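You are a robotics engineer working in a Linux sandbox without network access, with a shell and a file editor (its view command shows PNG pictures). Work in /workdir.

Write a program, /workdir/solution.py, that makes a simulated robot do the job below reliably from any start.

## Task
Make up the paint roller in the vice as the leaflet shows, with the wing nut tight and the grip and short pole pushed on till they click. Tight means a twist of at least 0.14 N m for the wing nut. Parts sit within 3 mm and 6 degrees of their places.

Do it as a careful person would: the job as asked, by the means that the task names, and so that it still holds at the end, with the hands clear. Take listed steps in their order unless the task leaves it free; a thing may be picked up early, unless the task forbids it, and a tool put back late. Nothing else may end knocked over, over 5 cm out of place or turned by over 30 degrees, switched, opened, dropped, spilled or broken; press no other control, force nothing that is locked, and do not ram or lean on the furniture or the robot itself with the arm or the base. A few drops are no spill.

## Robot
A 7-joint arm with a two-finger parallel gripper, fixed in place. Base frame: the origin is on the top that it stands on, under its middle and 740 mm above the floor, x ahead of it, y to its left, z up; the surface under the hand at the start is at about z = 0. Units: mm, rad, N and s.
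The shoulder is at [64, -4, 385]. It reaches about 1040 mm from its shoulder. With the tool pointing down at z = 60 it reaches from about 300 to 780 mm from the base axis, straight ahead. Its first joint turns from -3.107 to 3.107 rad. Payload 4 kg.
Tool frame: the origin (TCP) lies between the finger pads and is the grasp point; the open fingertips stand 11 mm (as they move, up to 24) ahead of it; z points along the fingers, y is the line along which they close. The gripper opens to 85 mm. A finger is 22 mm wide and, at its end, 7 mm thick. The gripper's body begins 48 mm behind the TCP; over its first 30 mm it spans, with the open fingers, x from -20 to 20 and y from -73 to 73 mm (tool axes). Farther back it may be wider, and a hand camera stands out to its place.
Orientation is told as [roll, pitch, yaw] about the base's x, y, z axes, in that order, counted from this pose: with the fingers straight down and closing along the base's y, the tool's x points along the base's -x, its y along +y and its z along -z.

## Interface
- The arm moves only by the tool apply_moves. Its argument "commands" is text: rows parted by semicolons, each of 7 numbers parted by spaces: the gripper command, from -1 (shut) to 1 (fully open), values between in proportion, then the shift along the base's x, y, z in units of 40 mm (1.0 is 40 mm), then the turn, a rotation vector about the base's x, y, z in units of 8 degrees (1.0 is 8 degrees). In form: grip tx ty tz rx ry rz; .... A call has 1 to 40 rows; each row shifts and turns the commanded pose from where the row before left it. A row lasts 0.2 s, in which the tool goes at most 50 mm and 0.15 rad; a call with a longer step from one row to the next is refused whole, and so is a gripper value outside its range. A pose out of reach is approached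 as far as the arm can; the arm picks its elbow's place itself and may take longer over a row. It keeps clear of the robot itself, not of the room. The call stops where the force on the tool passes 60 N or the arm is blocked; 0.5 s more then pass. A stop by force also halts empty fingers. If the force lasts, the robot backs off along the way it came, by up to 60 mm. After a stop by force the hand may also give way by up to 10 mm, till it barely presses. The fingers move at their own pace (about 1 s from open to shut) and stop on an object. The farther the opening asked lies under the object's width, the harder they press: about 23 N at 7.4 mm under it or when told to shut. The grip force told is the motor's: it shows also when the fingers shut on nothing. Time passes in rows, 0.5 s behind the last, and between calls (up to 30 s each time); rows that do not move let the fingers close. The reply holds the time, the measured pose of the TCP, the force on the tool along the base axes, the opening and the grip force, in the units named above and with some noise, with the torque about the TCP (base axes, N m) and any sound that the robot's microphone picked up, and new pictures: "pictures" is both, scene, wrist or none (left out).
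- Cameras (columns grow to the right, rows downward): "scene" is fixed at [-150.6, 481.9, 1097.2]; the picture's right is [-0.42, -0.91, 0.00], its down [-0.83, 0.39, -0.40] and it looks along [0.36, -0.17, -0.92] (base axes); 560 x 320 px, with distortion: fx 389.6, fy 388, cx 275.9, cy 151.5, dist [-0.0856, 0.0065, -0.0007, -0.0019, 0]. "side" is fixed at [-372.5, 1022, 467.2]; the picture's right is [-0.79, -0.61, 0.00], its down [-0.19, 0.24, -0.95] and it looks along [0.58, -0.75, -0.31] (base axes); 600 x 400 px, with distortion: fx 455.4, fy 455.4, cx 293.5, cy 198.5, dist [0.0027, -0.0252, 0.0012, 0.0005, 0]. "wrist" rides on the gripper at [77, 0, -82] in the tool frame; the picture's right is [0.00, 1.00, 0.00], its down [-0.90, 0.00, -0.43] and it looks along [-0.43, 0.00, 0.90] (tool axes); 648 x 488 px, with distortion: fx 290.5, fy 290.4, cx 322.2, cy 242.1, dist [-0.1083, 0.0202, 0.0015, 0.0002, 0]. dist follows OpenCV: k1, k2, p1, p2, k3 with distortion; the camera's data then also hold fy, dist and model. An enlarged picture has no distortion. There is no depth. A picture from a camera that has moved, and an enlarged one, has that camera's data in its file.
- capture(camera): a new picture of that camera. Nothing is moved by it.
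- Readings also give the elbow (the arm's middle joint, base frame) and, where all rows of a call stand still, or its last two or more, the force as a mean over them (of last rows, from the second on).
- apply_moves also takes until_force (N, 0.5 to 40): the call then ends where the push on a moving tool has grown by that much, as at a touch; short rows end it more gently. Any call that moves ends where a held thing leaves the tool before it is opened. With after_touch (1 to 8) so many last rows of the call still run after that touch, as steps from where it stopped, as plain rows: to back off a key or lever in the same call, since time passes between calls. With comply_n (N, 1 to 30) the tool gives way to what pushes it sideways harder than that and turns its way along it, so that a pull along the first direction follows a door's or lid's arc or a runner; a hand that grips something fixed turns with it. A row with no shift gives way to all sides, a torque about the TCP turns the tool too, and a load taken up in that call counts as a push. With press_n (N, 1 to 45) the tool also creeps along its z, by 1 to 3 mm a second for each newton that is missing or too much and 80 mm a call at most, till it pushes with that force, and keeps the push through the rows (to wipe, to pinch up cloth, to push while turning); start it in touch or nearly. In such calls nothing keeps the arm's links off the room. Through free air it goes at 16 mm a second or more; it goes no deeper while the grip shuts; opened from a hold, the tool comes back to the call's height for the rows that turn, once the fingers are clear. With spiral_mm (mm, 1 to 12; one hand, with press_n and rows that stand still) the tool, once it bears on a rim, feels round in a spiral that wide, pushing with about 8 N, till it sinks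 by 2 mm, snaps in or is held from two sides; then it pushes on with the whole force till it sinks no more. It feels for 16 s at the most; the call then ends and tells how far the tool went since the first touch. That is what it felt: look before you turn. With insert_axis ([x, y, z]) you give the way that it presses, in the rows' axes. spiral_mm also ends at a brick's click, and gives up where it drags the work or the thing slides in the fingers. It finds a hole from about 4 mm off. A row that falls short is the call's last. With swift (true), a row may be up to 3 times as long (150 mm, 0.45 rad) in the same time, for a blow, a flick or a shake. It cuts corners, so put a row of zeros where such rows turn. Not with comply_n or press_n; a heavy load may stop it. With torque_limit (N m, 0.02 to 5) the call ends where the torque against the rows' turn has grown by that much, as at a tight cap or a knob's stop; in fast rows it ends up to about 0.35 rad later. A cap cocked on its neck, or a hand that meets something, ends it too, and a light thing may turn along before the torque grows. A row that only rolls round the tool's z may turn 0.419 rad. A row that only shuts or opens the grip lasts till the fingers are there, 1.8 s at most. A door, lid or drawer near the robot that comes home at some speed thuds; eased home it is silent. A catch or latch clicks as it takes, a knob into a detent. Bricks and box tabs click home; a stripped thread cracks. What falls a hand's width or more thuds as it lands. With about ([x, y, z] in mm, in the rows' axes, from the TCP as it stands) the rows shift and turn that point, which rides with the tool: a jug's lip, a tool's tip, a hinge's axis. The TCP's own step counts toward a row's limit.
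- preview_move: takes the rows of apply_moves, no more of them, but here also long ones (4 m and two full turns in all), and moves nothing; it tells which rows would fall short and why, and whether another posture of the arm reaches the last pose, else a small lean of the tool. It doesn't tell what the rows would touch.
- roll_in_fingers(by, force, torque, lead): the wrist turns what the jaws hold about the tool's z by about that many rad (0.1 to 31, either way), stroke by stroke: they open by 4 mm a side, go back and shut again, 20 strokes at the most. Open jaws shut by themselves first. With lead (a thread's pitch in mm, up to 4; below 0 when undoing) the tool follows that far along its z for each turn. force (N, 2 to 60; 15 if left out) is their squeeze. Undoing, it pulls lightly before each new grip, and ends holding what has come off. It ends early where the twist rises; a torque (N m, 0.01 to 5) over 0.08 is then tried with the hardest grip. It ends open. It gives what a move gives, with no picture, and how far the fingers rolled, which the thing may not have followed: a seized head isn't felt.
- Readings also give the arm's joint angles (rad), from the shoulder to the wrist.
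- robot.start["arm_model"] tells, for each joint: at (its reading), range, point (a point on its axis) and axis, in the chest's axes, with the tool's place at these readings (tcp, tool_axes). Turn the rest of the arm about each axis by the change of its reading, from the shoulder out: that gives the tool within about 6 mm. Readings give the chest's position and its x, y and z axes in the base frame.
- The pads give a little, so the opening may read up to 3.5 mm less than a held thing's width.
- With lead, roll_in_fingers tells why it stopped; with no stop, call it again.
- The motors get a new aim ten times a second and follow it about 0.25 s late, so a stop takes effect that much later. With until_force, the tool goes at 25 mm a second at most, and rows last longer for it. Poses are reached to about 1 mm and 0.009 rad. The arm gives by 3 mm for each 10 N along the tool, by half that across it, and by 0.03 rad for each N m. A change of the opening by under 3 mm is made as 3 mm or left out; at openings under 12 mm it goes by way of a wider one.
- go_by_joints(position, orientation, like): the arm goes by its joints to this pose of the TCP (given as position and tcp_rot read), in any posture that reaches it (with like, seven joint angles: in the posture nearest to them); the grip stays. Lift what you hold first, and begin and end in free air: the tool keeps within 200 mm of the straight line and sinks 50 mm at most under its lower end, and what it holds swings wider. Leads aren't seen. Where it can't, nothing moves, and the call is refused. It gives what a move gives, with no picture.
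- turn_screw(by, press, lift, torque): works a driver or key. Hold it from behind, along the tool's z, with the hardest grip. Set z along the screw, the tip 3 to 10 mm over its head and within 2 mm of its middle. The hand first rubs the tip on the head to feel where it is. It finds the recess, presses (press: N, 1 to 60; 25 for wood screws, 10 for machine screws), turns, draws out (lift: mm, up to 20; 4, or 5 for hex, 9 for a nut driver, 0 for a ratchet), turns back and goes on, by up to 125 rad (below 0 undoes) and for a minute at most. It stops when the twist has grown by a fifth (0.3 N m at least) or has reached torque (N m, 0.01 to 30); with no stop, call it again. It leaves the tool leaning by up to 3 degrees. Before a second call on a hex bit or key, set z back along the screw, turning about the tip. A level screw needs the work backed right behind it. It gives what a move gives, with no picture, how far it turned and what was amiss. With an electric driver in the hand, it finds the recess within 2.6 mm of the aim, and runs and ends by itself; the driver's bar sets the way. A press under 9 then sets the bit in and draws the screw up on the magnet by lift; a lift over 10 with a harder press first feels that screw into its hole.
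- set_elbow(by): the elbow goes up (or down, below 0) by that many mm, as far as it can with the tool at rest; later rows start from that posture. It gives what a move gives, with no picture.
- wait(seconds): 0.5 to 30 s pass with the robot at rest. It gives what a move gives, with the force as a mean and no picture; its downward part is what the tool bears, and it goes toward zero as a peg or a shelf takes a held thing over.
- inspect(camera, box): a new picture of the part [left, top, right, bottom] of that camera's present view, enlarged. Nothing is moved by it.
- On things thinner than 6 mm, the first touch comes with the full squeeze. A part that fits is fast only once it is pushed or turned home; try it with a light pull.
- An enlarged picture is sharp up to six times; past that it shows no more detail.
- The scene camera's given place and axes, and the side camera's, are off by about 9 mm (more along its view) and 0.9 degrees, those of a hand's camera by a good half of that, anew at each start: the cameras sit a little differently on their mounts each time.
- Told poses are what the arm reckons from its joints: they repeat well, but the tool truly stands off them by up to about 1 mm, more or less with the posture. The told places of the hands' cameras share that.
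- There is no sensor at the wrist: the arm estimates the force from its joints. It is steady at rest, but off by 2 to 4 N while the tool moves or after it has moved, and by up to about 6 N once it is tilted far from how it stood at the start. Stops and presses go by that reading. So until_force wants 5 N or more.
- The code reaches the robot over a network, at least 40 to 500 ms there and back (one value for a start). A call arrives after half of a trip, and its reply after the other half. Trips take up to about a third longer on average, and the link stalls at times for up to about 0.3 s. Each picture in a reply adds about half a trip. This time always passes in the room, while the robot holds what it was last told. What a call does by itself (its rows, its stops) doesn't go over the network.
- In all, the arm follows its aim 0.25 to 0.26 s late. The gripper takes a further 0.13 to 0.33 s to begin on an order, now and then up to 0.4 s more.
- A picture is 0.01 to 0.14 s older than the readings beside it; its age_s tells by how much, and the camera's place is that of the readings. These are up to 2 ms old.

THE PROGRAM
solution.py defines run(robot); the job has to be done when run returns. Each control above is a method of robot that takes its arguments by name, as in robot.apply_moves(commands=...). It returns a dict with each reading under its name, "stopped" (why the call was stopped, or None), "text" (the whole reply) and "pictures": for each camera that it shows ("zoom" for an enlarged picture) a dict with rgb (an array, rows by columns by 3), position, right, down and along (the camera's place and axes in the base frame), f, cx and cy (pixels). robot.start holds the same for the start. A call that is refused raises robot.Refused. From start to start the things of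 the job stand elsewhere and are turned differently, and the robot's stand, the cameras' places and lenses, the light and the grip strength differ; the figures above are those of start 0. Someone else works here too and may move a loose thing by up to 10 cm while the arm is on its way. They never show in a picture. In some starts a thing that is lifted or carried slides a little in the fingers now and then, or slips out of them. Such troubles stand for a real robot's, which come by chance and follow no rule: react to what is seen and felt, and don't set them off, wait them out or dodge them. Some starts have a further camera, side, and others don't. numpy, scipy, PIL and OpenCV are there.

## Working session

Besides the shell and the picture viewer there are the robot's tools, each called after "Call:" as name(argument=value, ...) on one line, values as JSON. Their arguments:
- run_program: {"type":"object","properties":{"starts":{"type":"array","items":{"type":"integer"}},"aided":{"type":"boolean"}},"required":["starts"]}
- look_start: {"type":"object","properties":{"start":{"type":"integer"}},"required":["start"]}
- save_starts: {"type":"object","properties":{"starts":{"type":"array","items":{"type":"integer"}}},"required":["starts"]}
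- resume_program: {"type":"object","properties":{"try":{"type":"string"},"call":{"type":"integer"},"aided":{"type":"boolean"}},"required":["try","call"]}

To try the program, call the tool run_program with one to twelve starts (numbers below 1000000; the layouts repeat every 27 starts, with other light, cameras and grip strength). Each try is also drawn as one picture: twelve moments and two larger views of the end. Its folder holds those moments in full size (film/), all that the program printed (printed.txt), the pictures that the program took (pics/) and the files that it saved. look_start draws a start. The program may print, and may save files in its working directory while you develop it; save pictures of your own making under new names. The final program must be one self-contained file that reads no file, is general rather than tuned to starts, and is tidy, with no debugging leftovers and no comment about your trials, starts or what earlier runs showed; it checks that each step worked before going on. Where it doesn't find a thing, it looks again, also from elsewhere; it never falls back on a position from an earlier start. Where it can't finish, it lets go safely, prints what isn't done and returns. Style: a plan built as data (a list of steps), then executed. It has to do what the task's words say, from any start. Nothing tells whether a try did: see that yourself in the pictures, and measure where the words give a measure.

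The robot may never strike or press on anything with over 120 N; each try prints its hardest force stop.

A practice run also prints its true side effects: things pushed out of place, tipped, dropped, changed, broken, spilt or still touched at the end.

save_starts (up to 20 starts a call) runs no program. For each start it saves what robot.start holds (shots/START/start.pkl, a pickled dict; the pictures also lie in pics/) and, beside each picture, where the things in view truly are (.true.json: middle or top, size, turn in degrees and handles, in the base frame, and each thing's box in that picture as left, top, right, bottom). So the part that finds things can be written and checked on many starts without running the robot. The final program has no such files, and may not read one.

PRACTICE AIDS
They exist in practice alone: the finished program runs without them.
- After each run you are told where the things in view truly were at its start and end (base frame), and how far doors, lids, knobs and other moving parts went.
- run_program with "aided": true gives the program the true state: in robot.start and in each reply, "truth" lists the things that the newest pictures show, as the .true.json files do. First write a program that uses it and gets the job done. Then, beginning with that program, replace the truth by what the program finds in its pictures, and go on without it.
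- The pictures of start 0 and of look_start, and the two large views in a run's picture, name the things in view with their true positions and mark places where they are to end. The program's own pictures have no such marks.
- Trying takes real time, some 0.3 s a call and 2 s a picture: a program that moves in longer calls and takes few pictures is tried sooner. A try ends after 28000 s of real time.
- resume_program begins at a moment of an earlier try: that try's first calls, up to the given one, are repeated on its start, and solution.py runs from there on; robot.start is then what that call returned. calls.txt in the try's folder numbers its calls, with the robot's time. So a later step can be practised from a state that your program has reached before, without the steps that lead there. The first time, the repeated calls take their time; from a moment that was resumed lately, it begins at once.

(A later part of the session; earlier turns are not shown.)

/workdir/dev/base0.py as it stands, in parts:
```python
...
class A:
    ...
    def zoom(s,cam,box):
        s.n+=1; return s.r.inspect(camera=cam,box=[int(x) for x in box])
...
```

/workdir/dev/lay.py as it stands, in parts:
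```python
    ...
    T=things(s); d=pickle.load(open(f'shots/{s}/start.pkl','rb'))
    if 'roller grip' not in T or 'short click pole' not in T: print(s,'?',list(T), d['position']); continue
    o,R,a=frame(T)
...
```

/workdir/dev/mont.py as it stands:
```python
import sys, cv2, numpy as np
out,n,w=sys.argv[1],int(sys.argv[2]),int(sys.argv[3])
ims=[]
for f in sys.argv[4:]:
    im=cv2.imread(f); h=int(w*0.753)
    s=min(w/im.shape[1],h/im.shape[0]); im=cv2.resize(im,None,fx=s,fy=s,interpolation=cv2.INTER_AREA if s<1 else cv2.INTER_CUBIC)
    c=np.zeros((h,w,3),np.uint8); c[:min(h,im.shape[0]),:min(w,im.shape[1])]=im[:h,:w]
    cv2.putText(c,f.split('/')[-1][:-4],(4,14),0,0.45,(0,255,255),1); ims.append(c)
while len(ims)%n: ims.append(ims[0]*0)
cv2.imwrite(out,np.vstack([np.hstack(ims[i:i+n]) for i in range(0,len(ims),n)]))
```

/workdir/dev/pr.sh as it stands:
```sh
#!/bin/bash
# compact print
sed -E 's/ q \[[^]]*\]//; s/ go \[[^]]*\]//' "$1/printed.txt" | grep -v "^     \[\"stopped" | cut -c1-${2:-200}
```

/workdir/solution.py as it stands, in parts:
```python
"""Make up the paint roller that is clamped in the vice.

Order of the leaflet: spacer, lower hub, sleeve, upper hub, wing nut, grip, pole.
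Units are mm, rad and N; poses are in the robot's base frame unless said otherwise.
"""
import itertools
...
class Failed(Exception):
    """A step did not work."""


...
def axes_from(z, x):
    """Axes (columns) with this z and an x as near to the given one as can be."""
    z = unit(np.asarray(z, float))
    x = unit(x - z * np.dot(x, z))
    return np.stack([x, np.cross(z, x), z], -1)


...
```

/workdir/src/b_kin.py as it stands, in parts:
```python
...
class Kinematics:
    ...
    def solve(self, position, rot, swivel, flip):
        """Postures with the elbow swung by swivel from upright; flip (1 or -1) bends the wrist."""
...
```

```bash
cd /workdir; head -14 runs/016_start0/printed.txt | cut -c1-260; cat dev/e6.py dev/e7.py dev/e10.py | cut -c1-220; bash dev/pr.sh runs/011_start0 170 | head -60
```

```text
[ True] [0.55]
1 joints t 9.3 p [300.3, 379.3, 450.3] rot [0.0, -0.002, -2.641] F [-0.2, -2.3, -0.6] T [0.48, -0.12, -0.14] w 85.0 0.0 q [1.009, 0.328, 0.009, 1.318, -0.003, 1.497, -0.499]  
   want [ 1.    0.33  0.    1.32 -0.    1.5  -0.51] err [ 0.   -0.    0.01  0.   -0.    0.    0.01] [ 0.3 -0.7  0.3]
[ True] [0.5]
2 joints t 12.4 p [300.2, 379.4, 449.5] rot [0.0, 0.002, -2.639] F [-2.6, -0.8, -2.0] T [0.06, -0.36, -0.17] w 85.0 0.0 q [0.492, 0.44, -0.833, 1.3, 0.321, 1.536, -0.784]  
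   want [ 0.5   0.44 -0.83  1.3   0.32  1.54 -0.79] err [-0.    0.   -0.01  0.    0.   -0.    0.  ] [ 0.2 -0.6 -0.5]
[ True] [0.51]
3 joints t 17.5 p [300.0, 379.9, 450.2] rot [0.002, -0.002, -2.641] F [-1.8, -1.0, -2.8] T [0.22, -0.31, -0.15] w 85.0 0.0 q [1.511, 0.38, 0.78, 1.335, -0.264, 1.532, -0.257]  
   want [ 1.55  0.39  0.84  1.34 -0.29  1.54 -0.24] err [-0.04 -0.01 -0.06 -0.    0.02 -0.   -0.02] [ 0.  -0.1  0.2]
[ True] [0.52]
4 joints t 18.7 p [300.1, 379.8, 450.0] rot [0.002, -0.002, -2.641] F [-1.1, -0.5, -2.1] T [0.12, -0.25, -0.15] w 85.0 0.1 q [1.478, 0.37, 0.721, 1.335, -0.241, 1.527, -0.278]  
   want [ 1.5   0.37  0.75  1.34 -0.25  1.53 -0.27] err [-0.02 -0.   -0.03 -0.    0.01  0.   -0.01] [ 0.1 -0.2  0. ]
[ True] [0.55]
5 joints t 24.9 p [300.1, 380.0, 449.9] rot [0.0, 0.002, -0.646] F [-1.0, 0.0, -0.8] T [0.16, -0.09, -0.11] w 85.0 0.1 q [1.004, 0.33, 0.0, 1.318, -0.003, 1.496, 1.494]  
def run(robot):
    a=A(robot); AX=np.array([260,450.5,0.]); a.g=-1; a.R=ori(0)@np.eye(3)
    a.p,a.R=pose(a.last)
    def turn(ang,dz=0,n=10,**kw):
        row='%.3f 0 0 %.4f 0 0 %.4f'%(a.g,-dz/n/40,-np.degrees(ang)/n/8)
        r=a.show(robot.apply_moves(commands='; '.join([row]*n+['%.3f 0 0 0 0 0 0'%a.g]*2),**kw),'turn')
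        a.p=a.p-[0,0,dz]; a.R=rot([0,0,-ang])@a.R
        if r['stopped']: a.sync()
        return r
    for i in range(18):
        a.go(g=op(48),hold=0); turn(-np.pi); a.go(g=-1,hold=0)
        r=turn(np.pi,0,torque_limit=0.2,pictures='wrist'); tr(r,'nut')
        if r['stopped']: break
    a.zoom_at('wrist',AX+[0,0,245],35); a.zoom_at('side',AX+[0,0,245],45)
def run(robot):
    a=A(robot); AX=np.array([260,450.5,0.]); a.g=-1
    def turn(ang,n=1,**kw):
        row='%.3f 0 0 0 0 0 %.4f'%(a.g,-np.degrees(ang)/n/8)
        r=robot.apply_moves(commands='; '.join([row]*n+['%.3f 0 0 0 0 0 0'%a.g]*2),**kw)
        t=[t for t in r['truth'] if t['name']=='wing nut']
        print(r['tcp_rot'][2],r['wrist_torque'],r['grip_width'],r['stopped'],t and (t[0]['yaw'],t[0]['centre']),r.get('heard'))
        return r
    for i in range(26): turn(0.07,pictures='wrist')
def run(robot):
    a=A(robot); a.g=-1
    for i in range(8):
        r=a.by([0,2,0],hold=3,pictures='wrist'); tr(r,'pole','grip')
    a.zoom_at('side',[260,215,148],60);a.zoom_at('side',[260,340,148],60)
    for i in range(16):
        r=a.by([0,-2,0],hold=3,pictures='wrist'); tr(r,'pole')
        if 'pop' in r['text']: break
1  t 225.6 p [261.1, 449.6, 266.4] rot [0.002, 0.0, 0.002] F [-1.2, -0.4, 0.4] T [0.07, -0.21, -0.14] w 47.9 0.0  
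     ['mean force: [-1.2, -0.43, 0.37]']
2 turn t 229.7 p [261.1, 449.9, 266.4] rot [0.002, -0.002, -3.138] F [-1.3, 0.9, 0.1] T [-0.09, -0.22, -0.14] w 47.9 0.0  
     ['mean force: [-1.05, 0.93, -0.02]']
3  t 231.6 p [261.2, 449.9, 266.6] rot [0.002, -0.002, -3.14] F [-0.9, 0.8, 0.3] T [-0.13, -0.18, -0.13] w 14.0 23.0  
     ['mean force: [-1.11, 0.88, 0.22]']
4 turn t 235.8 p [258.6, 449.8, 265.7] rot [-0.002, 0.005, -0.005] F [-4.4, -2.6, 0.9] T [0.04, -0.02, -0.21] w 14.0 22.6  
     ['mean force: [-4.46, -2.26, 0.41]']
    truth wing nut [260.0, 450.0, 249.0] -177.0 0 [238.0, 260.0]
5  t 238.1 p [258.6, 449.8, 265.7] rot [0.0, 0.005, -0.011] F [-0.5, -0.3, 0.6] T [0.05, -0.07, -0.2] w 47.9 0.1  
     ['mean force: [-0.75, -0.42, 0.53]']
6 turn t 242.2 p [260.7, 449.4, 266.4] rot [0.005, 0.0, -3.14] F [0.2, 0.2, 0.1] T [0.01, -0.02, -0.09] w 47.9 0.1  
     ['mean force: [0.24, 0.33, 0.02]']
7  t 244.1 p [260.7, 450.2, 266.5] rot [0.004, 0.002, -3.14] F [0.2, 2.0, 0.0] T [0.15, -0.1, -0.08] w 14.0 22.7  
     ['mean force: [0.22, 0.75, 0.06]']
8 turn t 248.3 p [258.8, 449.6, 265.8] rot [0.0, 0.004, -0.004] F [-5.0, -2.1, -0.8] T [0.2, -0.19, -0.22] w 14.0 22.2  
     ['mean force: [-4.42, -2.07, -0.92]']
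    truth wing nut [260.0, 450.0, 248.0] 3.0 0 [237.0, 259.0]
9  t 250.1 p [260.9, 449.9, 266.2] rot [0.0, 0.003, 0.005] F [-1.7, -0.5, -0.7] T [0.08, -0.23, -0.23] w 47.9 0.1  
     ['mean force: [-2.79, -0.99, -1.18]']
10 turn t 254.3 p [261.2, 450.1, 266.6] rot [0.003, -0.005, 3.142] F [-3.0, -0.6, -2.3] T [0.2, -0.44, -0.17] w 47.9 0.0  
     ['mean force: [-2.94, -0.55, -2.1]']
11  t 256.1 p [261.2, 450.1, 267.0] rot [0.002, -0.005, 3.14] F [-3.1, -0.5, -2.4] T [0.2, -0.47, -0.18] w 14.0 22.9  
     ['mean force: [-3.05, -0.55, -2.32]']
12 turn t 261.2 p [260.1, 449.7, 266.2] rot [0.0, 0.003, 0.003] F [-4.5, -1.1, -2.4] T [0.22, -0.33, -0.23] w 13.3 23.1  
     ['mean force: [-4.47, -1.23, -2.19]']
    truth wing nut [260.0, 450.0, 248.0] -159.0 0 [237.0, 259.0]
13  t 263.1 p [261.0, 449.2, 266.1] rot [0.0, 0.003, 0.002] F [-2.9, -1.2, -0.6] T [0.16, -0.49, -0.2] w 48.3 0.1  
     ['mean force: [-3.28, -1.13, -1.04]']
14 turn t 267.2 p [261.3, 449.5, 266.0] rot [-0.002, -0.004, 3.141] F [0.9, -2.5, -1.8] T [0.4, 0.07, -0.08] w 48.3 0.0  
     ['mean force: [0.75, -2.53, -1.71]']
15  t 269.6 p [261.4, 449.9, 266.2] rot [-0.003, -0.002, 3.14] F [1.4, -1.5, -2.3] T [0.46, 0.07, -0.09] w 13.3 22.7  
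     ['mean force: [1.15, -2.1, -2.06]']
16 turn t 273.8 p [258.2, 449.9, 265.7] rot [0.0, 0.002, 0.0] F [-2.7, -2.5, -1.0] T [0.24, 0.11, -0.12] w 13.3 22.6  
     ['mean force: [-2.45, -2.41, -1.27]']
    truth wing nut [260.0, 450.0, 247.0] 20.0 0 [236.0, 258.0]
17  t 275.8 p [260.8, 449.9, 266.3] rot [0.004, -0.001, -0.002] F [-2.2, 0.8, 0.7] T [-0.1, -0.29, -0.1] w 48.3 0.1  
     ['mean force: [-2.55, -0.37, -0.53]']
18 turn t 280.0 p [261.2, 449.4, 265.9] rot [0.0, -0.005, -3.14] F [-1.7, -0.2, -2.4] T [0.14, -0.23, -0.18] w 48.3 0.0  
     ['mean force: [-1.33, -0.42, -2.1]']
19  t 281.9 p [261.2, 449.7, 266.0] rot [0.0, -0.005, -3.14] F [-1.6, 0.8, -2.9] T [0.24, -0.23, -0.22] w 13.3 22.7  
     ['mean force: [-1.62, 0.1, -2.62]']
20 turn t 287.7 p [258.7, 449.5, 265.4] rot [0.0, 0.009, 0.0] F [-5.7, -1.0, -2.6] T [0.13, -0.35, -0.15] w 13.3 22.8  
     ['mean force: [-5.56, -0.96, -2.59]']
    truth wing nut [260.0, 450.0, 247.0] -160.0 0 [236.0, 258.0]
21  t 289.7 p [261.0, 449.7, 266.4] rot [0.004, -0.003, 0.0] F [-3.6, -2.3, -1.5] T [0.34, -0.66, -0.17] w 48.3 0.1  
     ['mean force: [-4.41, -2.12, -2.51]']
22 turn t 293.9 p [260.8, 449.6, 265.8] rot [0.003, 0.0, -3.141] F [-1.2, -1.1, -2.4] T [0.19, -0.21, -0.15] w 48.3 0.1  
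     ['mean force: [-1.2, -0.95, -2.19]']
23  t 295.7 p [260.8, 450.1, 266.0] rot [0.002, 0.002, 3.141] F [-1.2, 0.9, -3.6] T [0.31, -0.25, -0.16] w 13.3 22.9  
     ['mean force: [-1.24, -0.31, -2.96]']
24 turn t 301.1 p [258.8, 449.8, 265.4] rot [-0.002, 0.005, 0.0] F [-5.0, -4.6, -0.3] T [0.48, -0.04, -0.22] w 13.3 23.0  
     ['mean force: [-4.88, -4.07, -0.17]']
    truth wing nut [260.0, 450.0, 246.0] 20.0 0 [235.0, 257.0]
25  t 303.0 p [260.9, 449.7, 266.5] rot [0.005, 0.0, 0.0] F [-2.5, -2.1, -1.8] T [0.26, -0.26, -0.26] w 48.3 0.1  
     ['mean force: [-2.94, -2.76, -1.67]']
26 turn t 307.1 p [261.3, 449.7, 265.8] rot [0.002, -0.004, -3.142] F [-0.7, -1.8, -1.3] T [0.28, -0.1, -0.22] w 48.3 0.1  
     ['mean force: [-0.58, -1.9, -1.28]']
27  t 309.0 p [261.4, 449.9, 266.0] rot [0.002, -0.002, 3.141] F [-0.6, -1.3, -1.4] T [0.29, -0.12, -0.21] w 13.3 22.8  
     ['mean force: [-0.72, -1.62, -1.33]']
```

```bash
cd /workdir; cat > src/a_head.py <<'E'
"""Make up the paint roller that is clamped in the vice.

Order of the leaflet: spacer, lower hub, sleeve, upper hub, wing nut, grip, pole.
Units are mm, rad and N. A frame is a 4 x 4 pose, in the robot's base unless said otherwise.
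"""
import itertools
from dataclasses import dataclass, replace

import cv2
import numpy as np
from scipy.optimize import least_squares
from scipy.sparse.csgraph import dijkstra
from scipy.spatial.transform import Rotation

X, Y, UP = np.eye(3)
TOOL_DOWN = np.diag([-1.0, 1.0, -1.0])
inverse = np.linalg.inv


class Failed(Exception):
    """A step did not work."""


# ---------------------------------------------------------------- geometry

def vec(*values):
    return np.array(values, float)


def length(v):
    return np.linalg.norm(v, axis=-1)


def unit(v):
    return v / np.maximum(length(v), 1e-9)[..., None]


def heading(angle):
    """Level unit vector at this angle from the base's x."""
    return vec(np.cos(angle), np.sin(angle), 0)


def bearing(v):
    return np.arctan2(v[1], v[0])


def around(count):
    return np.arange(count) * 2 * np.pi / count


def wrap(angle):
    return (angle + np.pi) % (2 * np.pi) - np.pi


def turn(rotation_vector):
    return Rotation.from_rotvec(np.array(rotation_vector, float)).as_matrix()


def turn_between(start, end):
    return Rotation.from_matrix(end @ np.swapaxes(start, -1, -2)).as_rotvec()


def axes_from(z, x):
    """Axes (columns) with this z and an x as near to the given one as can be."""
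    z = unit(z)
    x = unit(x - z * np.dot(x, z))
    return np.stack([x, np.cross(z, x), z], -1)


def frame_at(position=(0, 0, 0), axes=np.eye(3)):
    frame = np.zeros(np.broadcast_shapes(np.shape(position)[:-1], axes.shape[:-2]) + (4, 4))
    frame[..., :3, :3], frame[..., :3, 3], frame[..., 3, 3] = axes, position, 1
    return frame


def shifted(frame, shift):
    return frame_at(frame[..., :3, 3] + shift, frame[..., :3, :3])


def spun(frame, angle):
    """The frame turned about its own z."""
    return frame @ frame_at(axes=turn(np.multiply.outer(angle, UP)))


def out_of(frame, points):
    """Points given in a frame (or in each of a stack of frames), in the frame's parent."""
    origin = frame[:3, 3] if frame.ndim == 2 else frame[..., None, :3, 3]
    return np.asarray(points, float) @ np.swapaxes(frame[..., :3, :3], -1, -2) + origin


def into(frame, points):
    return (points - frame[:3, 3]) @ frame[:3, :3]


def between(start, end, step, angle):
    """Frames on the straight way from start to end, so far apart at most; start is left out."""
    shift, twist = end[:3, 3] - start[:3, 3], turn_between(start[:3, :3], end[:3, :3])
    count = max(1, int(np.ceil(max(length(shift) / step, length(twist) / angle))))
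    share = np.arange(1, count + 1)[:, None] / count
    return frame_at(start[:3, 3] + share * shift, turn(share * twist) @ start[:3, :3])


def along_lines(starts, ends, step):
    """Evenly spread points on line segments, and the segments' directions there."""
    counts = np.ceil(length(ends - starts) / step).astype(int)
    which = np.repeat(np.arange(len(counts)), counts)
    share = (np.arange(len(which)) - (np.cumsum(counts) - counts)[which] + 0.5) / counts[which]
    runs = (ends - starts)[which]
    return starts[which] + share[:, None] * runs, unit(runs)
E
cat > src/c_shapes.py <<'E'


# ---------------------------------------------------------------- shapes

def polygon_distance(corners, points):
    """Distance of points in a plane from a polygon; below 0 inside it."""
    sides = np.roll(corners, -1, 0) - corners
    du, dv = points[:, :1] - corners[:, 0], points[:, 1:] - corners[:, 1]
    share = np.clip((du * sides[:, 0] + dv * sides[:, 1]) / (sides ** 2).sum(1), 0, 1)
    distance = np.hypot(du - share * sides[:, 0], dv - share * sides[:, 1]).min(1)
    crossed = ((dv < 0) != (dv < sides[:, 1])) & (sides[:, 1] * (dv * sides[:, 0] - du * sides[:, 1]) > 0)
    return np.where(crossed.sum(1) % 2, -distance, distance)


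class Turned:
    """A round solid about the z of its frame; the outline is a closed list of (radius, height)."""

    def __init__(self, outline, frame=np.eye(4)):
        self.outline, self.frame = np.array(outline, float), frame
        radii, heights = self.outline.T
        self.section = np.stack([np.where(radii > 0, radii, -1000), heights], 1)
        self.low, self.high = vec(-radii.max(), -radii.max(), heights.min()), vec(radii.max(), radii.max(), heights.max())

    def distance(self, points):
        return polygon_distance(self.section, np.stack([length(points[:, :2]), points[:, 2]], 1))

    def edges(self, eye, step):
        """Points and directions on the sharp rims, and on the flanks as outlined from the eye."""
        sides = unit(np.roll(self.outline, -1, 0) - self.outline)
        bends = (sides * np.roll(sides, 1, 0)).sum(1)
        for (radius, height), end, (dr, dz), bend in zip(self.outline, np.roll(self.outline, -1, 0), sides, bends):
            if radius > 0 and bend < 0.9:
                angles = around(int(2 * np.pi * radius / step) + 4)
                ring = np.stack([np.cos(angles), np.sin(angles), 0 * angles], 1)
                yield radius * ring + height * UP, np.cross(UP, ring)
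            graze = dz * radius + dr * (eye[2] - height)
            if radius > 0 and abs(graze) < abs(dz) * length(eye[:2]):
                angle = np.arccos(graze / (dz * length(eye[:2])))
                out = np.array([heading(bearing(eye) + angle), heading(bearing(eye) - angle)])
                yield along_lines(radius * out + height * UP, end[0] * out + end[1] * UP, step)


class Slab:
    """A polygon in the xy plane of its frame, drawn out from z = low to z = high."""

    def __init__(self, outline, low, high, frame=np.eye(4)):
        self.outline, self.frame = np.array(outline, float), frame
        self.low, self.high = vec(*self.outline.min(0), low), vec(*self.outline.max(0), high)

    def distance(self, points):
        gaps = np.stack([polygon_distance(self.outline, points[:, :2]),
                         np.maximum(self.low[2] - points[:, 2], points[:, 2] - self.high[2])], 1)
        return length(np.maximum(gaps, 0)) + np.minimum(gaps.max(1), 0)

    def edges(self, eye, step):
        low, high = (np.insert(self.outline, 2, z, 1) for z in (self.low[2], self.high[2]))
        yield along_lines(np.r_[low, high, low], np.r_[np.roll(low, 1, 0), np.roll(high, 1, 0), high], step)


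def box(xs, ys, zs):
    return Slab([(xs[0], ys[0]), (xs[1], ys[0]), (xs[1], ys[1]), (xs[0], ys[1])], *zs)


def rod(start, end, radius):
    run = vec(*end) - start
    return Turned([(0, 0), (radius, 0), (radius, length(run)), (0, length(run))],
                  frame_at(start, axes_from(run, vec(3, 2, 1))))


@dataclass(frozen=True, eq=False)
class Body:
    """Solids that belong together, at a place; step is the spacing of points on their edges."""
    solids: tuple
    step: float = 10.0
    frame: np.ndarray = None

    def at(self, frame):
        return replace(self, frame=frame)

    def distance(self, points, within):
        """Distance of points (n x 3) from the body; exact where it is less than within."""
        nearest = np.full(len(points), np.inf)
        for solid in self.solids:
            local = into(self.frame @ solid.frame, points)
            out = np.maximum(solid.low - local, local - solid.high)
            near = np.maximum(np.maximum(out[:, 0], out[:, 1]), out[:, 2]) < within
            if near.any():
                nearest[near] = np.minimum(nearest[near], solid.distance(local[near]))
        return nearest

    def edges(self, eye):
        points, directions = [], []
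        for solid in self.solids:
            frame = self.frame @ solid.frame
            for local, along in solid.edges(into(frame, eye), self.step):
                points.append(out_of(frame, local))
                directions.append(along @ frame[:3, :3].T)
        return np.concatenate(points), np.concatenate(directions)


def hidden(eye, points, bodies):
    """Which points the bodies hide from the eye."""
    steps = 0.8 * 1.27 ** np.arange(26)
    samples = (points[:, None] + unit(eye - points)[:, None] * steps[:, None]).reshape(-1, 3)
    inside = np.min([body.distance(samples, 0) for body in bodies], 0) < -0.15
    return (inside.reshape(len(points), len(steps)) & (steps < length(eye - points)[:, None])).any(1)


def balls_in(low, high, margin):
    """Balls (x, y, z, radius) that fill a box, and its corners, all grown by the margin."""
    low, high = np.minimum(low, high), np.maximum(low, high)
    radius = (high - low).min() / 2
    spans = [np.linspace(a + radius, b - radius, 1 + int(np.ceil((b - a - 2 * radius) / (1.5 * radius) - 0.01)))
             for a, b in zip(low, high)]
    return ([(*centre, radius + margin) for centre in itertools.product(*spans)]
            + [(*corner, margin) for corner in itertools.product(*zip(low, high))])


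def fingertip(opening):
    """How far the fingertips stand ahead of the TCP."""
    return np.interp(opening, [20, 36, 46, 54, 68, 85], [24, 23.5, 22, 20.6, 17.5, 11])


def hand_balls(opening):
    """The gripper and its camera as balls in the tool's frame."""
    tip, half, wide = fingertip(opening), opening / 2, 57 + opening * 0.19
    balls = [(0, 0, z, 46) for z in (-95, -120, -145, -170)]
    for low, high, margin in (((70, -13, -106), (96, 13, -80), 4), ((30, -45, -157), (73, 45, -137), 4),
                              ((30, -15, -137), (85, 15, -106), 4), ((-54, -19, -115), (-30, 19, -79), 4),
                              ((-20, -wide, -85), (20, wide, -48), 2)):
        balls += balls_in(low, high, margin)
    for side in (1, -1):
        balls += balls_in((-11, side * half, tip - 37), (11, side * (half + 7), tip), 0)
        balls += balls_in((-11, side * (half + 2), tip - 40), (11, side * (half + 17), tip - 17), 0)
        balls += balls_in((-18, side * half * 0.8, -52), (18, side * (half + wide + 17) / 2, tip - 42), 1)
    return np.array(balls)
E
cat > src/e_sight.py <<'E'


# ---------------------------------------------------------------- pictures

class View:
    """A picture with its camera. mount: the camera's shift and turn from its told place, in its own axes."""

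    def __init__(self, picture, mount=np.zeros(6), hand=np.zeros((0, 4))):
        self.rgb, self.hand = np.ascontiguousarray(picture["rgb"], np.uint8), hand
        axes = np.array([picture["right"], picture["down"], picture["along"]], float).T
        self.told = frame_at(picture["position"], Rotation.from_matrix(axes).as_matrix())
        self.lens = np.array([[picture["f"], 0, picture["cx"]],
                              [0, picture.get("fy", picture["f"]), picture["cy"]], [0, 0, 1]], float)
        self.dist = np.array(picture.get("dist", [0] * 5), float)
        self.remount(mount)
        red, green, blue = cv2.split(np.log(cv2.GaussianBlur(self.rgb.astype(np.float32), (0, 0), 0.7) + 12))
        self.tones = cv2.merge([(red + green + blue) / 3, red - green, green - blue])

    def remount(self, mount):
        self.frame = self.told @ frame_at(mount[:3], turn(mount[3:]))
        self.eye = self.frame[:3, 3]

    def project(self, points):
        """Pixels of points; far outside the picture for what the camera does not face."""
        local = into(self.frame, points)
        x, y = (local[..., k] / np.maximum(local[..., 2], 1e-3) for k in (0, 1))
        k1, k2, p1, p2, k3 = self.dist
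        r2 = np.minimum(x * x + y * y, 4)
        gain = 1 + r2 * (k1 + r2 * (k2 + r2 * k3))
        bent = np.stack([x * gain + 2 * p1 * x * y + p2 * (r2 + 2 * x * x),
                         y * gain + 2 * p2 * x * y + p1 * (r2 + 2 * y * y)], -1)
        return np.where(r2[..., None] < 4, bent * np.diag(self.lens)[:2] + self.lens[:2, 2], -1e4)

    def rays(self, pixels):
        pixels = np.asarray(pixels, float)
        flat = cv2.undistortPointsIter(pixels.reshape(-1, 1, 2), self.lens, self.dist, None, None, (3, 20, 1e-5))
        return unit(np.insert(flat.reshape(pixels.shape), 2, 1, -1) @ self.frame[:3, :3].T)

    def on_level(self, pixels, height):
        rays = self.rays(pixels)
        return self.eye + rays * (height - self.eye[2]) / np.minimum(rays[..., 2:], -1e-3)

    def past_hand(self, rays):
        """Which rays (n x 3) miss the hand."""
        centres = self.hand[:, :3] - self.eye
        reach = rays @ centres.T
        return ~((reach > 0) & (length(centres) ** 2 - reach ** 2 < self.hand[:, 3] ** 2)).any(1)

    def shows(self, points, bodies):
        """Which points (n x 3) are in the picture, with neither the hand nor a body before them."""
        pixels = self.project(points)
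        shown = ((pixels > 2) & (pixels < vec(*self.rgb.shape[1::-1]) - 3)).all(1)
        shown &= self.past_hand(unit(points - self.eye))
        shown[shown] = ~hidden(self.eye, points[shown], bodies)
        return shown

    def sample(self, image, pixels):
        pixels = pixels.astype(np.float32)
        return cv2.remap(image, pixels[..., 0], pixels[..., 1], cv2.INTER_LINEAR, borderMode=cv2.BORDER_REPLICATE)


def nearest_edges(view, points, directions, reach, tint):
    """Look across model edges for edges in the picture.

    Gives the way across each (in space), how far off the picture's edge lies that way, and how clear it is."""
    across = unit(np.cross(directions, points - view.eye))
    pixels = view.project(points)
    per_mm, along = view.project(points + across) - pixels, view.project(points + directions) - pixels
    pixel = 1 / np.median(length(per_mm))
    reach = max(reach, 2 * pixel)
    step = max(reach / 16, 0.6 * pixel)
    offsets = np.arange(-int(reach / step) - 2, int(reach / step) + 3) * step
    line = pixels[:, None] + offsets[:, None] * per_mm[:, None]
    tones = sum(view.sample(view.tones, line + k * step * along[:, None]) for k in (-2, 0, 2)) / 3
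    change = length((tones[:, 2:] - tones[:, :-2]) * tint)
    before, here, after = change[:, :-2], change[:, 1:-1], change[:, 2:]
    clear = here ** 2 / (here ** 2 + 0.05 ** 2) * ((here >= before) & (here > after))
    best = (np.arange(len(points)),
            np.argmax(clear * here ** 0.3 * np.exp(-2 * (offsets[2:-2] / reach) ** 2), 1))
    fine = 0.5 * (before - after)[best] / np.minimum((before + after - 2 * here)[best], -1e-6)
    return across, offsets[2:-2][best[1]] + step * np.clip(fine, -1, 1), clear[best], reach


def fit(body, views, loose, reaches, others=(), axes=np.eye(3), tint=(0.5, 1.5, 1.5)):
    """Move a body till its edges lie on those of the pictures; gives it and the share of edges found.

    loose: how far it may well be shifted along, and turned about, the axes. reaches: how far to look, round by round."""
    start, loose, moved = body.frame, vec(*loose), np.zeros(6)
    for reach in reaches:
        rows, gaps, weights, scales = [], [], [], []
        for view in views:
            points, directions = body.edges(view.eye)
            shown = view.shows(points, [body, *others])
            if shown.sum() > 5:
                across, gap, clear, scale = nearest_edges(view, points[shown], directions[shown], reach, tint)
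                levers = np.cross(points[shown] - body.frame[:3, 3], across)
                rows.append(np.c_[across @ axes, levers @ axes] * loose)
                gaps.append(gap), weights.append(clear), scales.append(0 * gap + scale / 3)
        if not rows:
            return body, 0.0
        rows, gaps, weights, scales = map(np.concatenate, (rows, gaps, weights, scales))
        change = np.zeros(6)
        for _ in range(5):
            trust = weights / (scales ** 2 + (gaps - rows @ change) ** 2) * 100 / max(len(gaps), 100)
            change = np.linalg.solve((rows.T * trust) @ rows + np.eye(6), (rows.T * trust) @ gaps - moved)
        moved = moved + change
        shift, twist = (axes @ part for part in (moved * loose).reshape(2, 3))
        body = body.at(frame_at(start[:3, 3] + shift, turn(twist) @ start[:3, :3]))
    return body, float(np.mean(weights * np.exp(-0.5 * ((gaps - rows @ change) / scales) ** 2)))
E
cat > src/d_things.py <<'E'


# ---------------------------------------------------------------- the things of the job
# The bench's frame stands on the top under the axle; the shank points along its -y.

AXLE_TIP, SHANK_TIP, SHANK_HEIGHT = 249.0, 154.0, 148.0
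ALONG_SHANK = axes_from(-Y, X)
AXLE = Turned([(0, 45), (3, 45), (3, 52), (6, 52), (6, 55), (3, 55), (3, AXLE_TIP - 2), (2, AXLE_TIP), (0, AXLE_TIP)])
SHANK = Turned([(0, 80), (3, 80), (3, 104), (5.5, 104), (5.5, 106), (3, 106), (3, SHANK_TIP - 2), (2, SHANK_TIP),
                (0, SHANK_TIP)], frame_at((0, 0, SHANK_HEIGHT), ALONG_SHANK))
WIRE = Body((AXLE, SHANK, rod((0, -70, 48), (0, -70, 140), 3)), 4.0)
VICE = Body((box((-49, 49), (-84.5, 4.5), (0, 8)), box((-25, 25), (-60, -20), (8, 46)),
             rod((60, -67, 21), (60, -13, 21), 2), rod((25, -40, 21), (62, -40, 21), 3.5)), 5.0)
E
cat > dev/lib.py <<'E'
import sys,glob,json,pickle,time
src=''.join(open(f).read() for f in sorted(glob.glob('/workdir/src/*.py')))
exec(compile(src,'all','exec'))
np.set_printoptions(precision=2,suppress=True,linewidth=200)
def load(f):
    d=json.load(open(f[:-4]+'.json')); d['rgb']=cv2.imread(f)[:,:,::-1].copy(); return d
def overlay(v,bodies,others=(),s=1):
    im=cv2.resize(v.rgb[:,:,::-1].copy(),None,fx=s,fy=s,interpolation=cv2.INTER_CUBIC)
    for b in bodies:
        p,d=b.edges(v.eye); sh=v.shows(p,[b,*others])
        for u in (v.project(p[sh])+.5)*s-.5: cv2.circle(im,(int(u[0]*16),int(u[1]*16)),20,(0,255,0),-1,cv2.LINE_AA,4)
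    return im
def sheet(ims,n,w,out='/workdir/pics/m.png'):
    h=int(w*ims[0].shape[0]/ims[0].shape[1]); ims=[cv2.resize(i,(w,h),interpolation=cv2.INTER_AREA) for i in ims]
    while len(ims)%n: ims.append(ims[0]*0)
    cv2.imwrite(out,np.vstack([np.hstack(ims[i:i+n]) for i in range(0,len(ims),n)]))
E
cat > dev/t6.py <<'E'
exec(open('dev/lib.py').read())
fix=np.load('dev/fix0.npy')
V={int(f.split('/')[-1][:3]):View(load(f),fix) for f in glob.glob('runs/004_start0/pics/*zoom.png')}
B=frame_at((260,450.5,0))
w,s=fit(WIRE.at(B),[V[k] for k in (7,10,12,16,17,20,21)],(5,5,2,0,0,.05),(4,2,1,.7,.7)); print(w.frame,s)
sheet([overlay(V[k],[w,VICE.at(w.frame)]) for k in (7,10,16,17,20,21)],3,648)
E
python3 dev/t6.py; python3 dev/mont.py pics/m2.png 4 480 runs/003_start0/pics/*zoom.png runs/013_start0/pics/*zoom.png runs/014_start0/pics/*zoom.png runs/015_start0/pics/*zoom.png
```

```text
[[  1.    -0.     0.   260.19]
 [  0.     1.     0.   450.82]
 [  0.     0.     1.    -0.26]
 [  0.     0.     0.     1.  ]] 0.4744168913410565
```

View /workdir/pics/m.png

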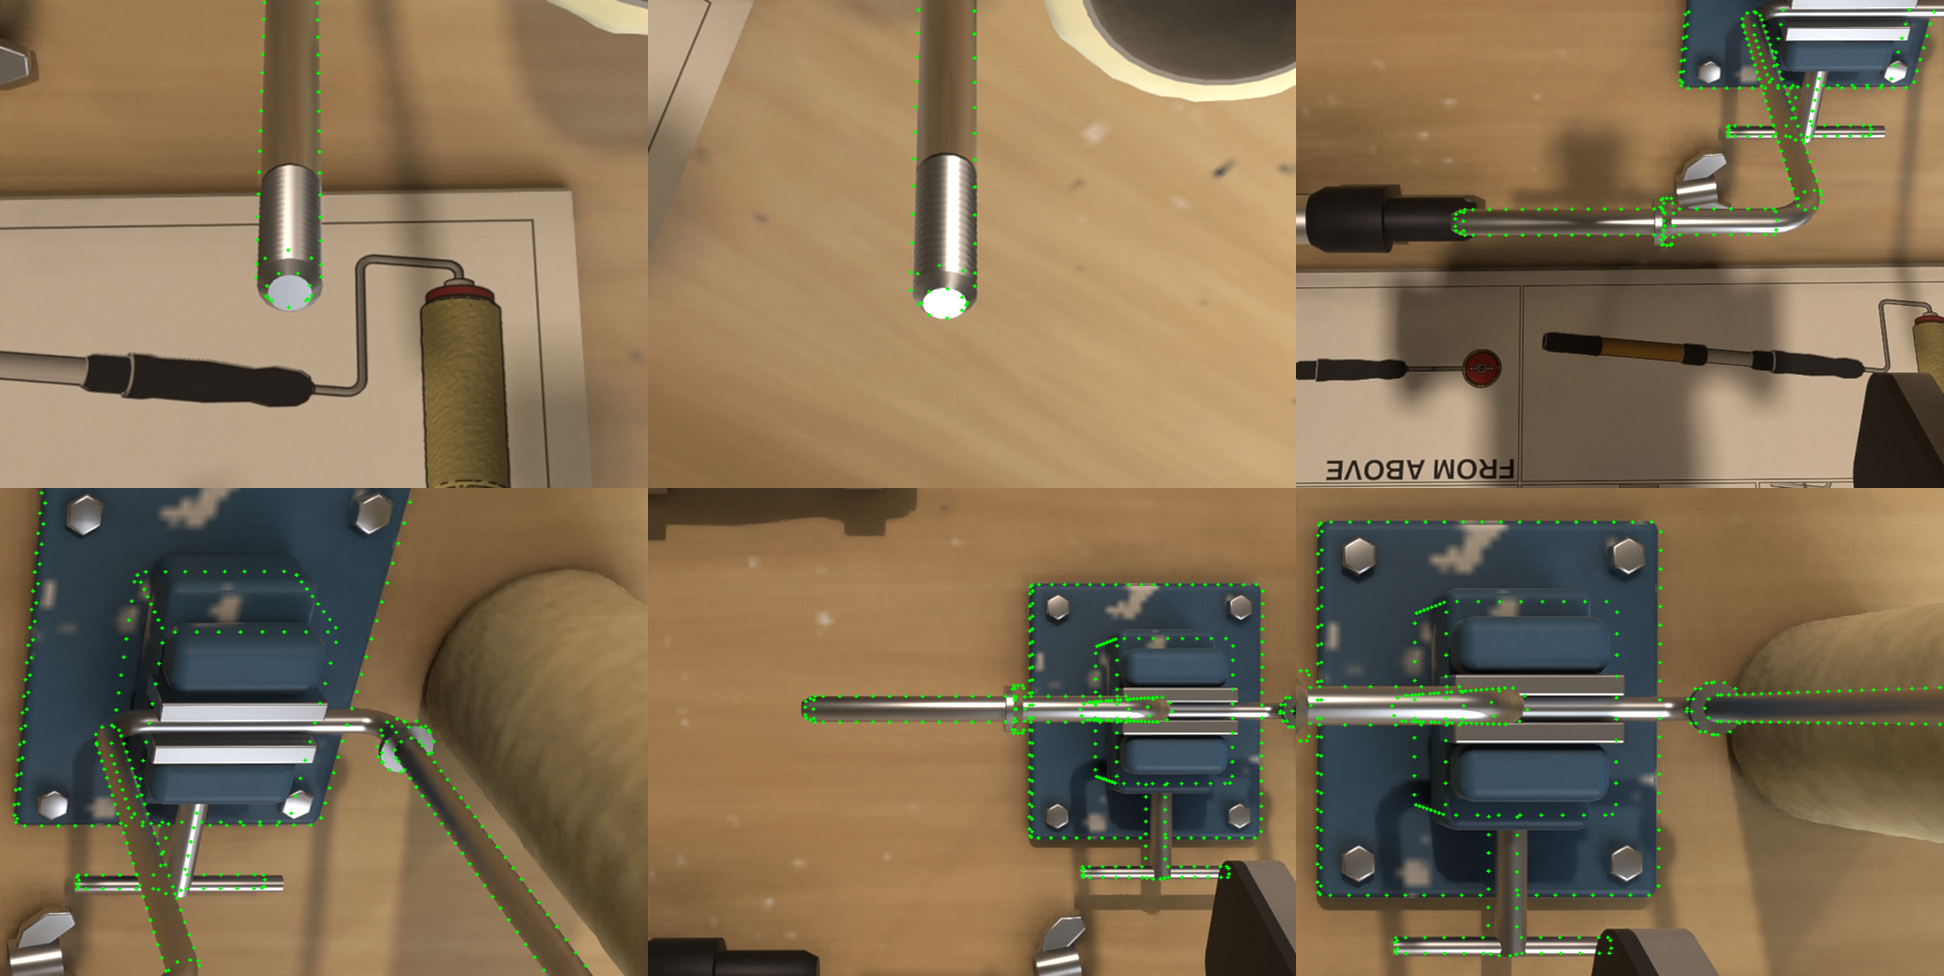

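```bash
cd /workdir; cat > dev/t7.py <<'E'
exec(open('dev/lib.py').read())
fix=np.load('dev/fix0.npy')
V={int(f.split('/')[-1][:3]):View(load(f),fix) for f in glob.glob('runs/004_start0/pics/*zoom.png')}
B=frame_at((260.2,450.8,-.2)); vs=[V[k] for k in (16,17,20,21)]
for n,s in (('tbar',rod((60, -67, 21), (60, -13, 21), 2)),('riser',rod((0, -70, 48), (0, -70, 140), 3)),('low',rod((0,-60,40),(0,-10,40),3)),('collar',rod((0,-105,148),(0,-107,148),5.5)),('collar2',rod((0,0,53),(0,0,55),6)),('jaw1',box((3,9),(-60,-20),(38,46))),('jaw2',box((-9,-3),(-60,-20),(38,46))),('plate',box((-49,49),(-84.5,4.5),(0,8)))):
    b,sc=fit(Body((s,),1.5).at(B),vs,(3,3,5,0,0,0),(4,3,2,1,.7,.7)); print(n,b.frame[:3,3]-B[:3,3],sc)
def prof(v,c,yaw,ss):
    d=heading(np.radians(yaw)); n=np.cross(UP,d); t=np.arange(-20,20,.05); out=[]
    for s in ss:
        px=v.project(c+s*d+t[:,None]*n)[None]; T=v.sample(v.tones,px)[0]; g=length(T[4:]-T[:-4]); tt=t[2:-2]
        a=tt[np.argmax(g*(tt<-4))]; b=tt[np.argmax(g*(tt>4))]; out.append((s,round((b-a)/2,1),round((a+b)/2,1),round(T[400,0],1)))
    print([tuple(map(float,o)) for o in out])
print(V[36].eye,V[30].eye,V[32].eye)
prof(V[36],vec(151,258,30),93,np.arange(-64,66,2))
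prof(V[30],vec(356,105,30),90,np.arange(70,184,2))
prof(V[32],vec(356,105,30),90,np.arange(-184,120,3))
E
python3 dev/t7.py
```

```text
tbar [-0.21 -0.82  1.39] 0.5668068472170158
riser [ 0.59  0.23 -1.77] 0.5107291942888733
low [ 0.03  1.   -1.34] 0.5701074323576013
collar [-0.26 -1.2  -0.14] 0.34196015391067525
collar2 [ 0.04 -0.07 -0.17] 0.66879191910483
jaw1 [-0.78  1.11  2.65] 0.5935291454790607
jaw2 [0.02 1.61 2.43] 0.572904843627119
plate [-0.28 -0.69 -0.52] 0.5406722316064054
[152.32 261.49 257.34] [338.52 203.48 256.4 ] [327.79 104.1  355.81]
[(-64.0, 14.5, 2.9, 3.200000047683716), (-62.0, 15.7, 3.6, 3.299999952316284), (-60.0, 15.5, 3.7, 3.299999952316284), (-58.0, 15.8, 3.5, 3.200000047683716), (-56.0, 15.5, 3.4, 3.299999952316284), (-54.0, 15.7, 3.2, 3.299999952316284), (-52.0, 15.7, 3.1, 3.299999952316284), (-50.0, 17.3, 1.4, 3.299999952316284), (-48.0, 15.9, 3.1, 3.4000000953674316), (-46.0, 15.8, 3.4, 3.5999999046325684), (-44.0, 16.1, 3.8, 3.700000047683716), (-42.0, 16.0, 3.9, 3.700000047683716), (-40.0, 15.9, 3.7, 3.700000047683716), (-38.0, 15.9, 3.6, 3.700000047683716), (-36.0, 15.9, 3.5, 3.700000047683716), (-34.0, 15.9, 3.4, 3.700000047683716), (-32.0, 14.6, 2.3, 3.799999952316284), (-30.0, 14.2, 2.0, 3.799999952316284), (-28.0, 14.4, 2.0, 3.799999952316284), (-26.0, 14.4, 1.9, 3.799999952316284), (-24.0, 14.4, 1.9, 3.799999952316284), (-22.0, 14.5, 1.9, 3.799999952316284), (-20.0, 14.7, 1.6, 3.799999952316284), (-18.0, 14.6, 1.5, 3.799999952316284), (-16.0, 14.7, 1.4, 3.799999952316284), (-14.0, 14.6, 1.3, 3.799999952316284), (-12.0, 14.6, 1.2, 3.799999952316284), (-10.0, 14.6, 1.1, 3.799999952316284), (-8.0, 14.6, 1.0, 3.799999952316284), (-6.0, 14.6, 0.9, 3.9000000953674316), (-4.0, 14.4, 1.0, 3.799999952316284), (-2.0, 14.2, 0.8, 3.9000000953674316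), (0.0, 13.5, 1.2, 3.799999952316284), (2.0, 13.9, 0.4, 3.799999952316284), (4.0, 13.8, 0.5, 3.799999952316284), (6.0, 13.5, 0.3, 3.799999952316284), (8.0, 13.3, 0.1, 3.799999952316284), (10.0, 13.1, 0.3, 3.799999952316284), (12.0, 12.7, 0.3, 3.799999952316284), (14.0, 12.7, -0.1, 3.799999952316284), (16.0, 12.6, -0.3, 3.799999952316284), (18.0, 12.4, -0.3, 3.9000000953674316), (20.0, 12.2, -0.4, 3.9000000953674316), (22.0, 11.9, -0.5, 3.9000000953674316), (24.0, 11.8, -0.5, 3.9000000953674316), (26.0, 12.2, -1.3, 3.9000000953674316), (28.0, 12.6, -1.2, 4.0), (30.0, 13.0, -1.4, 4.0), (32.0, 13.2, -1.6, 4.0), (34.0, 17.4, 2.2, 4.0), (36.0, 15.3, -2.6, 4.0), (38.0, 16.0, -2.3, 4.0), (40.0, 15.9, -2.3, 4.0), (42.0, 15.9, -2.4, 4.0), (44.0, 15.6, -2.2, 4.0), (46.0, 14.4, -1.2, 3.9000000953674316), (48.0, 14.4, -1.3, 3.9000000953674316), (50.0, 13.9, -1.1, 3.799999952316284), (52.0, 12.8, -2.0, 3.799999952316284), (54.0, 12.6, -2.1, 3.799999952316284), (56.0, 12.5, -2.3, 3.700000047683716), (58.0, 11.8, -2.3, 3.700000047683716), (60.0, 10.6, -2.3, 3.5999999046325684), (62.0, 9.4, -2.5, 3.5999999046325684), (64.0, 7.2, -2.0, 3.5999999046325684)]
[(70.0, 9.9, -0.1, 4.800000190734863), (72.0, 9.9, -0.1, 4.800000190734863), (74.0, 9.8, -0.1, 4.800000190734863), (76.0, 9.9, -0.1, 4.800000190734863), (78.0, 9.9, -0.1, 4.800000190734863), (80.0, 10.0, -0.0, 4.800000190734863), (82.0, 10.0, -0.0, 4.800000190734863), (84.0, 10.0, -0.0, 4.800000190734863), (86.0, 10.0, -0.1, 4.900000095367432), (88.0, 10.0, -0.1, 4.900000095367432), (90.0, 10.0, -0.1, 4.900000095367432), (92.0, 10.0, -0.1, 4.900000095367432), (94.0, 9.9, -0.0, 4.900000095367432), (96.0, 7.2, -2.6, 4.900000095367432), (98.0, 7.3, -2.6, 4.900000095367432), (100.0, 7.4, -2.5, 4.900000095367432), (102.0, 7.3, -2.5, 4.900000095367432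), (104.0, 7.4, -2.5, 4.900000095367432), (106.0, 7.4, -2.6, 4.900000095367432), (108.0, 7.4, -2.6, 4.900000095367432), (110.0, 7.4, -2.6, 4.900000095367432), (112.0, 7.4, -2.6, 4.900000095367432), (114.0, 7.3, -2.7, 4.900000095367432), (116.0, 10.7, 0.1, 4.099999904632568), (118.0, 11.7, 0.1, 3.5999999046325684), (120.0, 12.7, 0.3, 3.5999999046325684), (122.0, 12.9, 0.5, 3.700000047683716), (124.0, 13.2, 0.2, 3.5999999046325684), (126.0, 13.2, 0.2, 3.700000047683716), (128.0, 13.2, 0.1, 3.700000047683716), (130.0, 13.2, 0.1, 3.700000047683716), (132.0, 13.2, 0.1, 3.700000047683716), (134.0, 13.2, 0.1, 3.700000047683716), (136.0, 13.2, 0.1, 3.700000047683716), (138.0, 13.2, 0.1, 3.700000047683716), (140.0, 13.3, 0.1, 3.799999952316284), (142.0, 13.2, 0.1, 3.700000047683716), (144.0, 13.2, 0.0, 3.700000047683716), (146.0, 12.9, -0.2, 3.700000047683716), (148.0, 8.8, 0.2, 3.799999952316284), (150.0, 8.8, 0.2, 3.700000047683716), (152.0, 8.8, 0.2, 3.700000047683716), (154.0, 8.6, 0.3, 3.700000047683716), (156.0, 8.8, 0.1, 3.700000047683716), (158.0, 8.7, 0.3, 3.700000047683716), (160.0, 8.8, 0.1, 3.700000047683716), (162.0, 8.7, 0.2, 3.700000047683716), (164.0, 8.7, 0.2, 3.700000047683716), (166.0, 8.7, 0.2, 3.700000047683716), (168.0, 8.7, 0.2, 3.700000047683716), (170.0, 8.8, 0.1, 3.700000047683716), (172.0, 8.8, 0.0, 3.700000047683716), (174.0, 8.8, 0.0, 3.5999999046325684), (176.0, 8.8, 0.0, 3.5999999046325684), (178.0, 8.0, -0.0, 3.5999999046325684), (180.0, 6.8, 0.1, 3.5999999046325684), (182.0, 5.3, -0.3, 3.5)]
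[(-184.0, 4.8, -0.8, 3.0999999046325684), (-181.0, 9.8, -0.7, 3.0), (-178.0, 11.2, -0.7, 2.9000000953674316), (-175.0, 12.0, -0.4, 3.0), (-172.0, 12.8, -0.3, 3.0), (-169.0, 13.6, -0.0, 2.9000000953674316), (-166.0, 13.6, -0.2, 2.9000000953674316), (-163.0, 13.6, -0.2, 3.0), (-160.0, 13.6, -0.2, 2.9000000953674316), (-157.0, 13.6, -0.3, 3.0), (-154.0, 13.6, -0.1, 3.0), (-151.0, 13.5, -0.3, 3.0999999046325684), (-148.0, 13.5, -0.2, 3.200000047683716), (-145.0, 13.6, -0.3, 3.299999952316284), (-142.0, 13.5, -0.0, 3.4000000953674316), (-139.0, 13.2, -0.4, 3.5), (-136.0, 13.5, -0.3, 3.5), (-133.0, 13.7, 0.2, 3.5999999046325684), (-130.0, 13.5, -0.1, 3.5999999046325684), (-127.0, 13.5, -0.2, 3.5999999046325684), (-124.0, 13.6, -0.3, 3.5999999046325684), (-121.0, 13.4, -0.5, 3.5999999046325684), (-118.0, 13.2, -0.6, 3.5999999046325684), (-115.0, 13.1, -0.4, 3.700000047683716), (-112.0, 13.5, -0.0, 3.700000047683716), (-109.0, 13.6, -0.0, 3.700000047683716), (-106.0, 14.1, -0.6, 3.700000047683716), (-103.0, 14.3, -0.1, 4.0), (-100.0, 12.6, 0.3, 4.5), (-97.0, 12.6, -0.6, 4.599999904632568), (-94.0, 12.5, -0.3, 4.599999904632568), (-91.0, 12.4, -0.4, 4.599999904632568), (-88.0, 12.1, -0.3, 4.599999904632568), (-85.0, 12.6, -0.6, 4.599999904632568), (-82.0, 12.3, -0.1, 4.599999904632568), (-79.0, 16.0, -3.8, 4.599999904632568), (-76.0, 16.1, -3.6, 4.599999904632568), (-73.0, 16.4, -3.5, 4.599999904632568), (-70.0, 16.2, -3.5, 4.599999904632568), (-67.0, 16.2, -3.5, 4.599999904632568), (-64.0, 12.5, -0.3, 4.599999904632568), (-61.0, 12.6, -0.6, 4.599999904632568), (-58.0, 12.5, -0.3, 4.599999904632568), (-55.0, 12.6, -0.3, 4.599999904632568), (-52.0, 12.6, -0.6, 4.5), (-49.0, 12.1, -0.2, 4.5), (-46.0, 12.1, -0.0, 4.5), (-43.0, 12.7, -0.4, 4.400000095367432), (-40.0, 12.3, -0.2, 4.400000095367432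), (-37.0, 12.2, -0.3, 4.300000190734863), (-34.0, 12.2, 0.0, 4.300000190734863), (-31.0, 9.0, -3.1, 4.199999809265137), (-28.0, 12.2, -0.2, 4.199999809265137), (-25.0, 12.3, -0.3, 4.099999904632568), (-22.0, 12.1, -0.0, 4.0), (-19.0, 12.3, -0.1, 4.0), (-16.0, 12.3, -0.3, 4.0), (-13.0, 12.2, 0.1, 4.0), (-10.0, 12.7, -0.6, 4.0), (-7.0, 12.2, -0.1, 4.0), (-4.0, 12.1, -0.1, 4.0), (-1.0, 12.8, 0.3, 4.0), (2.0, 12.4, -0.4, 4.0), (5.0, 12.3, -0.2, 4.0), (8.0, 12.3, -0.1, 4.0), (11.0, 12.6, -0.3, 4.0), (14.0, 12.5, -0.6, 4.0), (17.0, 11.7, 0.2, 3.9000000953674316), (20.0, 13.4, 0.2, 3.0), (23.0, 14.1, 0.2, 3.0999999046325684), (26.0, 14.1, 0.2, 3.0999999046325684), (29.0, 13.7, -0.2, 3.299999952316284), (32.0, 14.0, 0.1, 3.4000000953674316), (35.0, 14.0, 0.1, 3.5999999046325684), (38.0, 14.0, 0.3, 3.5999999046325684), (41.0, 13.9, 0.2, 3.700000047683716), (44.0, 13.9, 0.1, 3.700000047683716), (47.0, 13.9, 0.2, 3.700000047683716), (50.0, 12.5, 0.1, 3.700000047683716), (53.0, 7.4, -2.8, 4.800000190734863), (56.0, 7.5, -2.9, 4.900000095367432), (59.0, 7.7, -2.7, 5.0), (62.0, 7.7, -2.7, 5.0), (65.0, 7.5, -2.9, 5.0), (68.0, 7.7, -2.7, 5.0), (71.0, 7.5, -2.6, 5.0), (74.0, 10.2, 0.1, 5.0), (77.0, 10.1, 0.0, 5.0), (80.0, 10.9, 0.6, 5.0), (83.0, 10.9, 0.7, 5.0), (86.0, 10.9, 0.5, 5.0), (89.0, 11.1, 0.6, 5.0), (92.0, 7.5, -2.9, 5.0), (95.0, 7.5, -2.9, 5.0), (98.0, 7.6, -2.9, 5.0), (101.0, 7.6, -2.8, 5.0), (104.0, 7.7, -2.7, 5.0), (107.0, 7.3, -2.7, 5.0), (110.0, 7.5, -2.7, 4.900000095367432), (113.0, 7.7, -2.7, 4.900000095367432), (116.0, 10.2, 0.8, 4.900000095367432), (119.0, 11.8, 0.5, 4.0)]
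```

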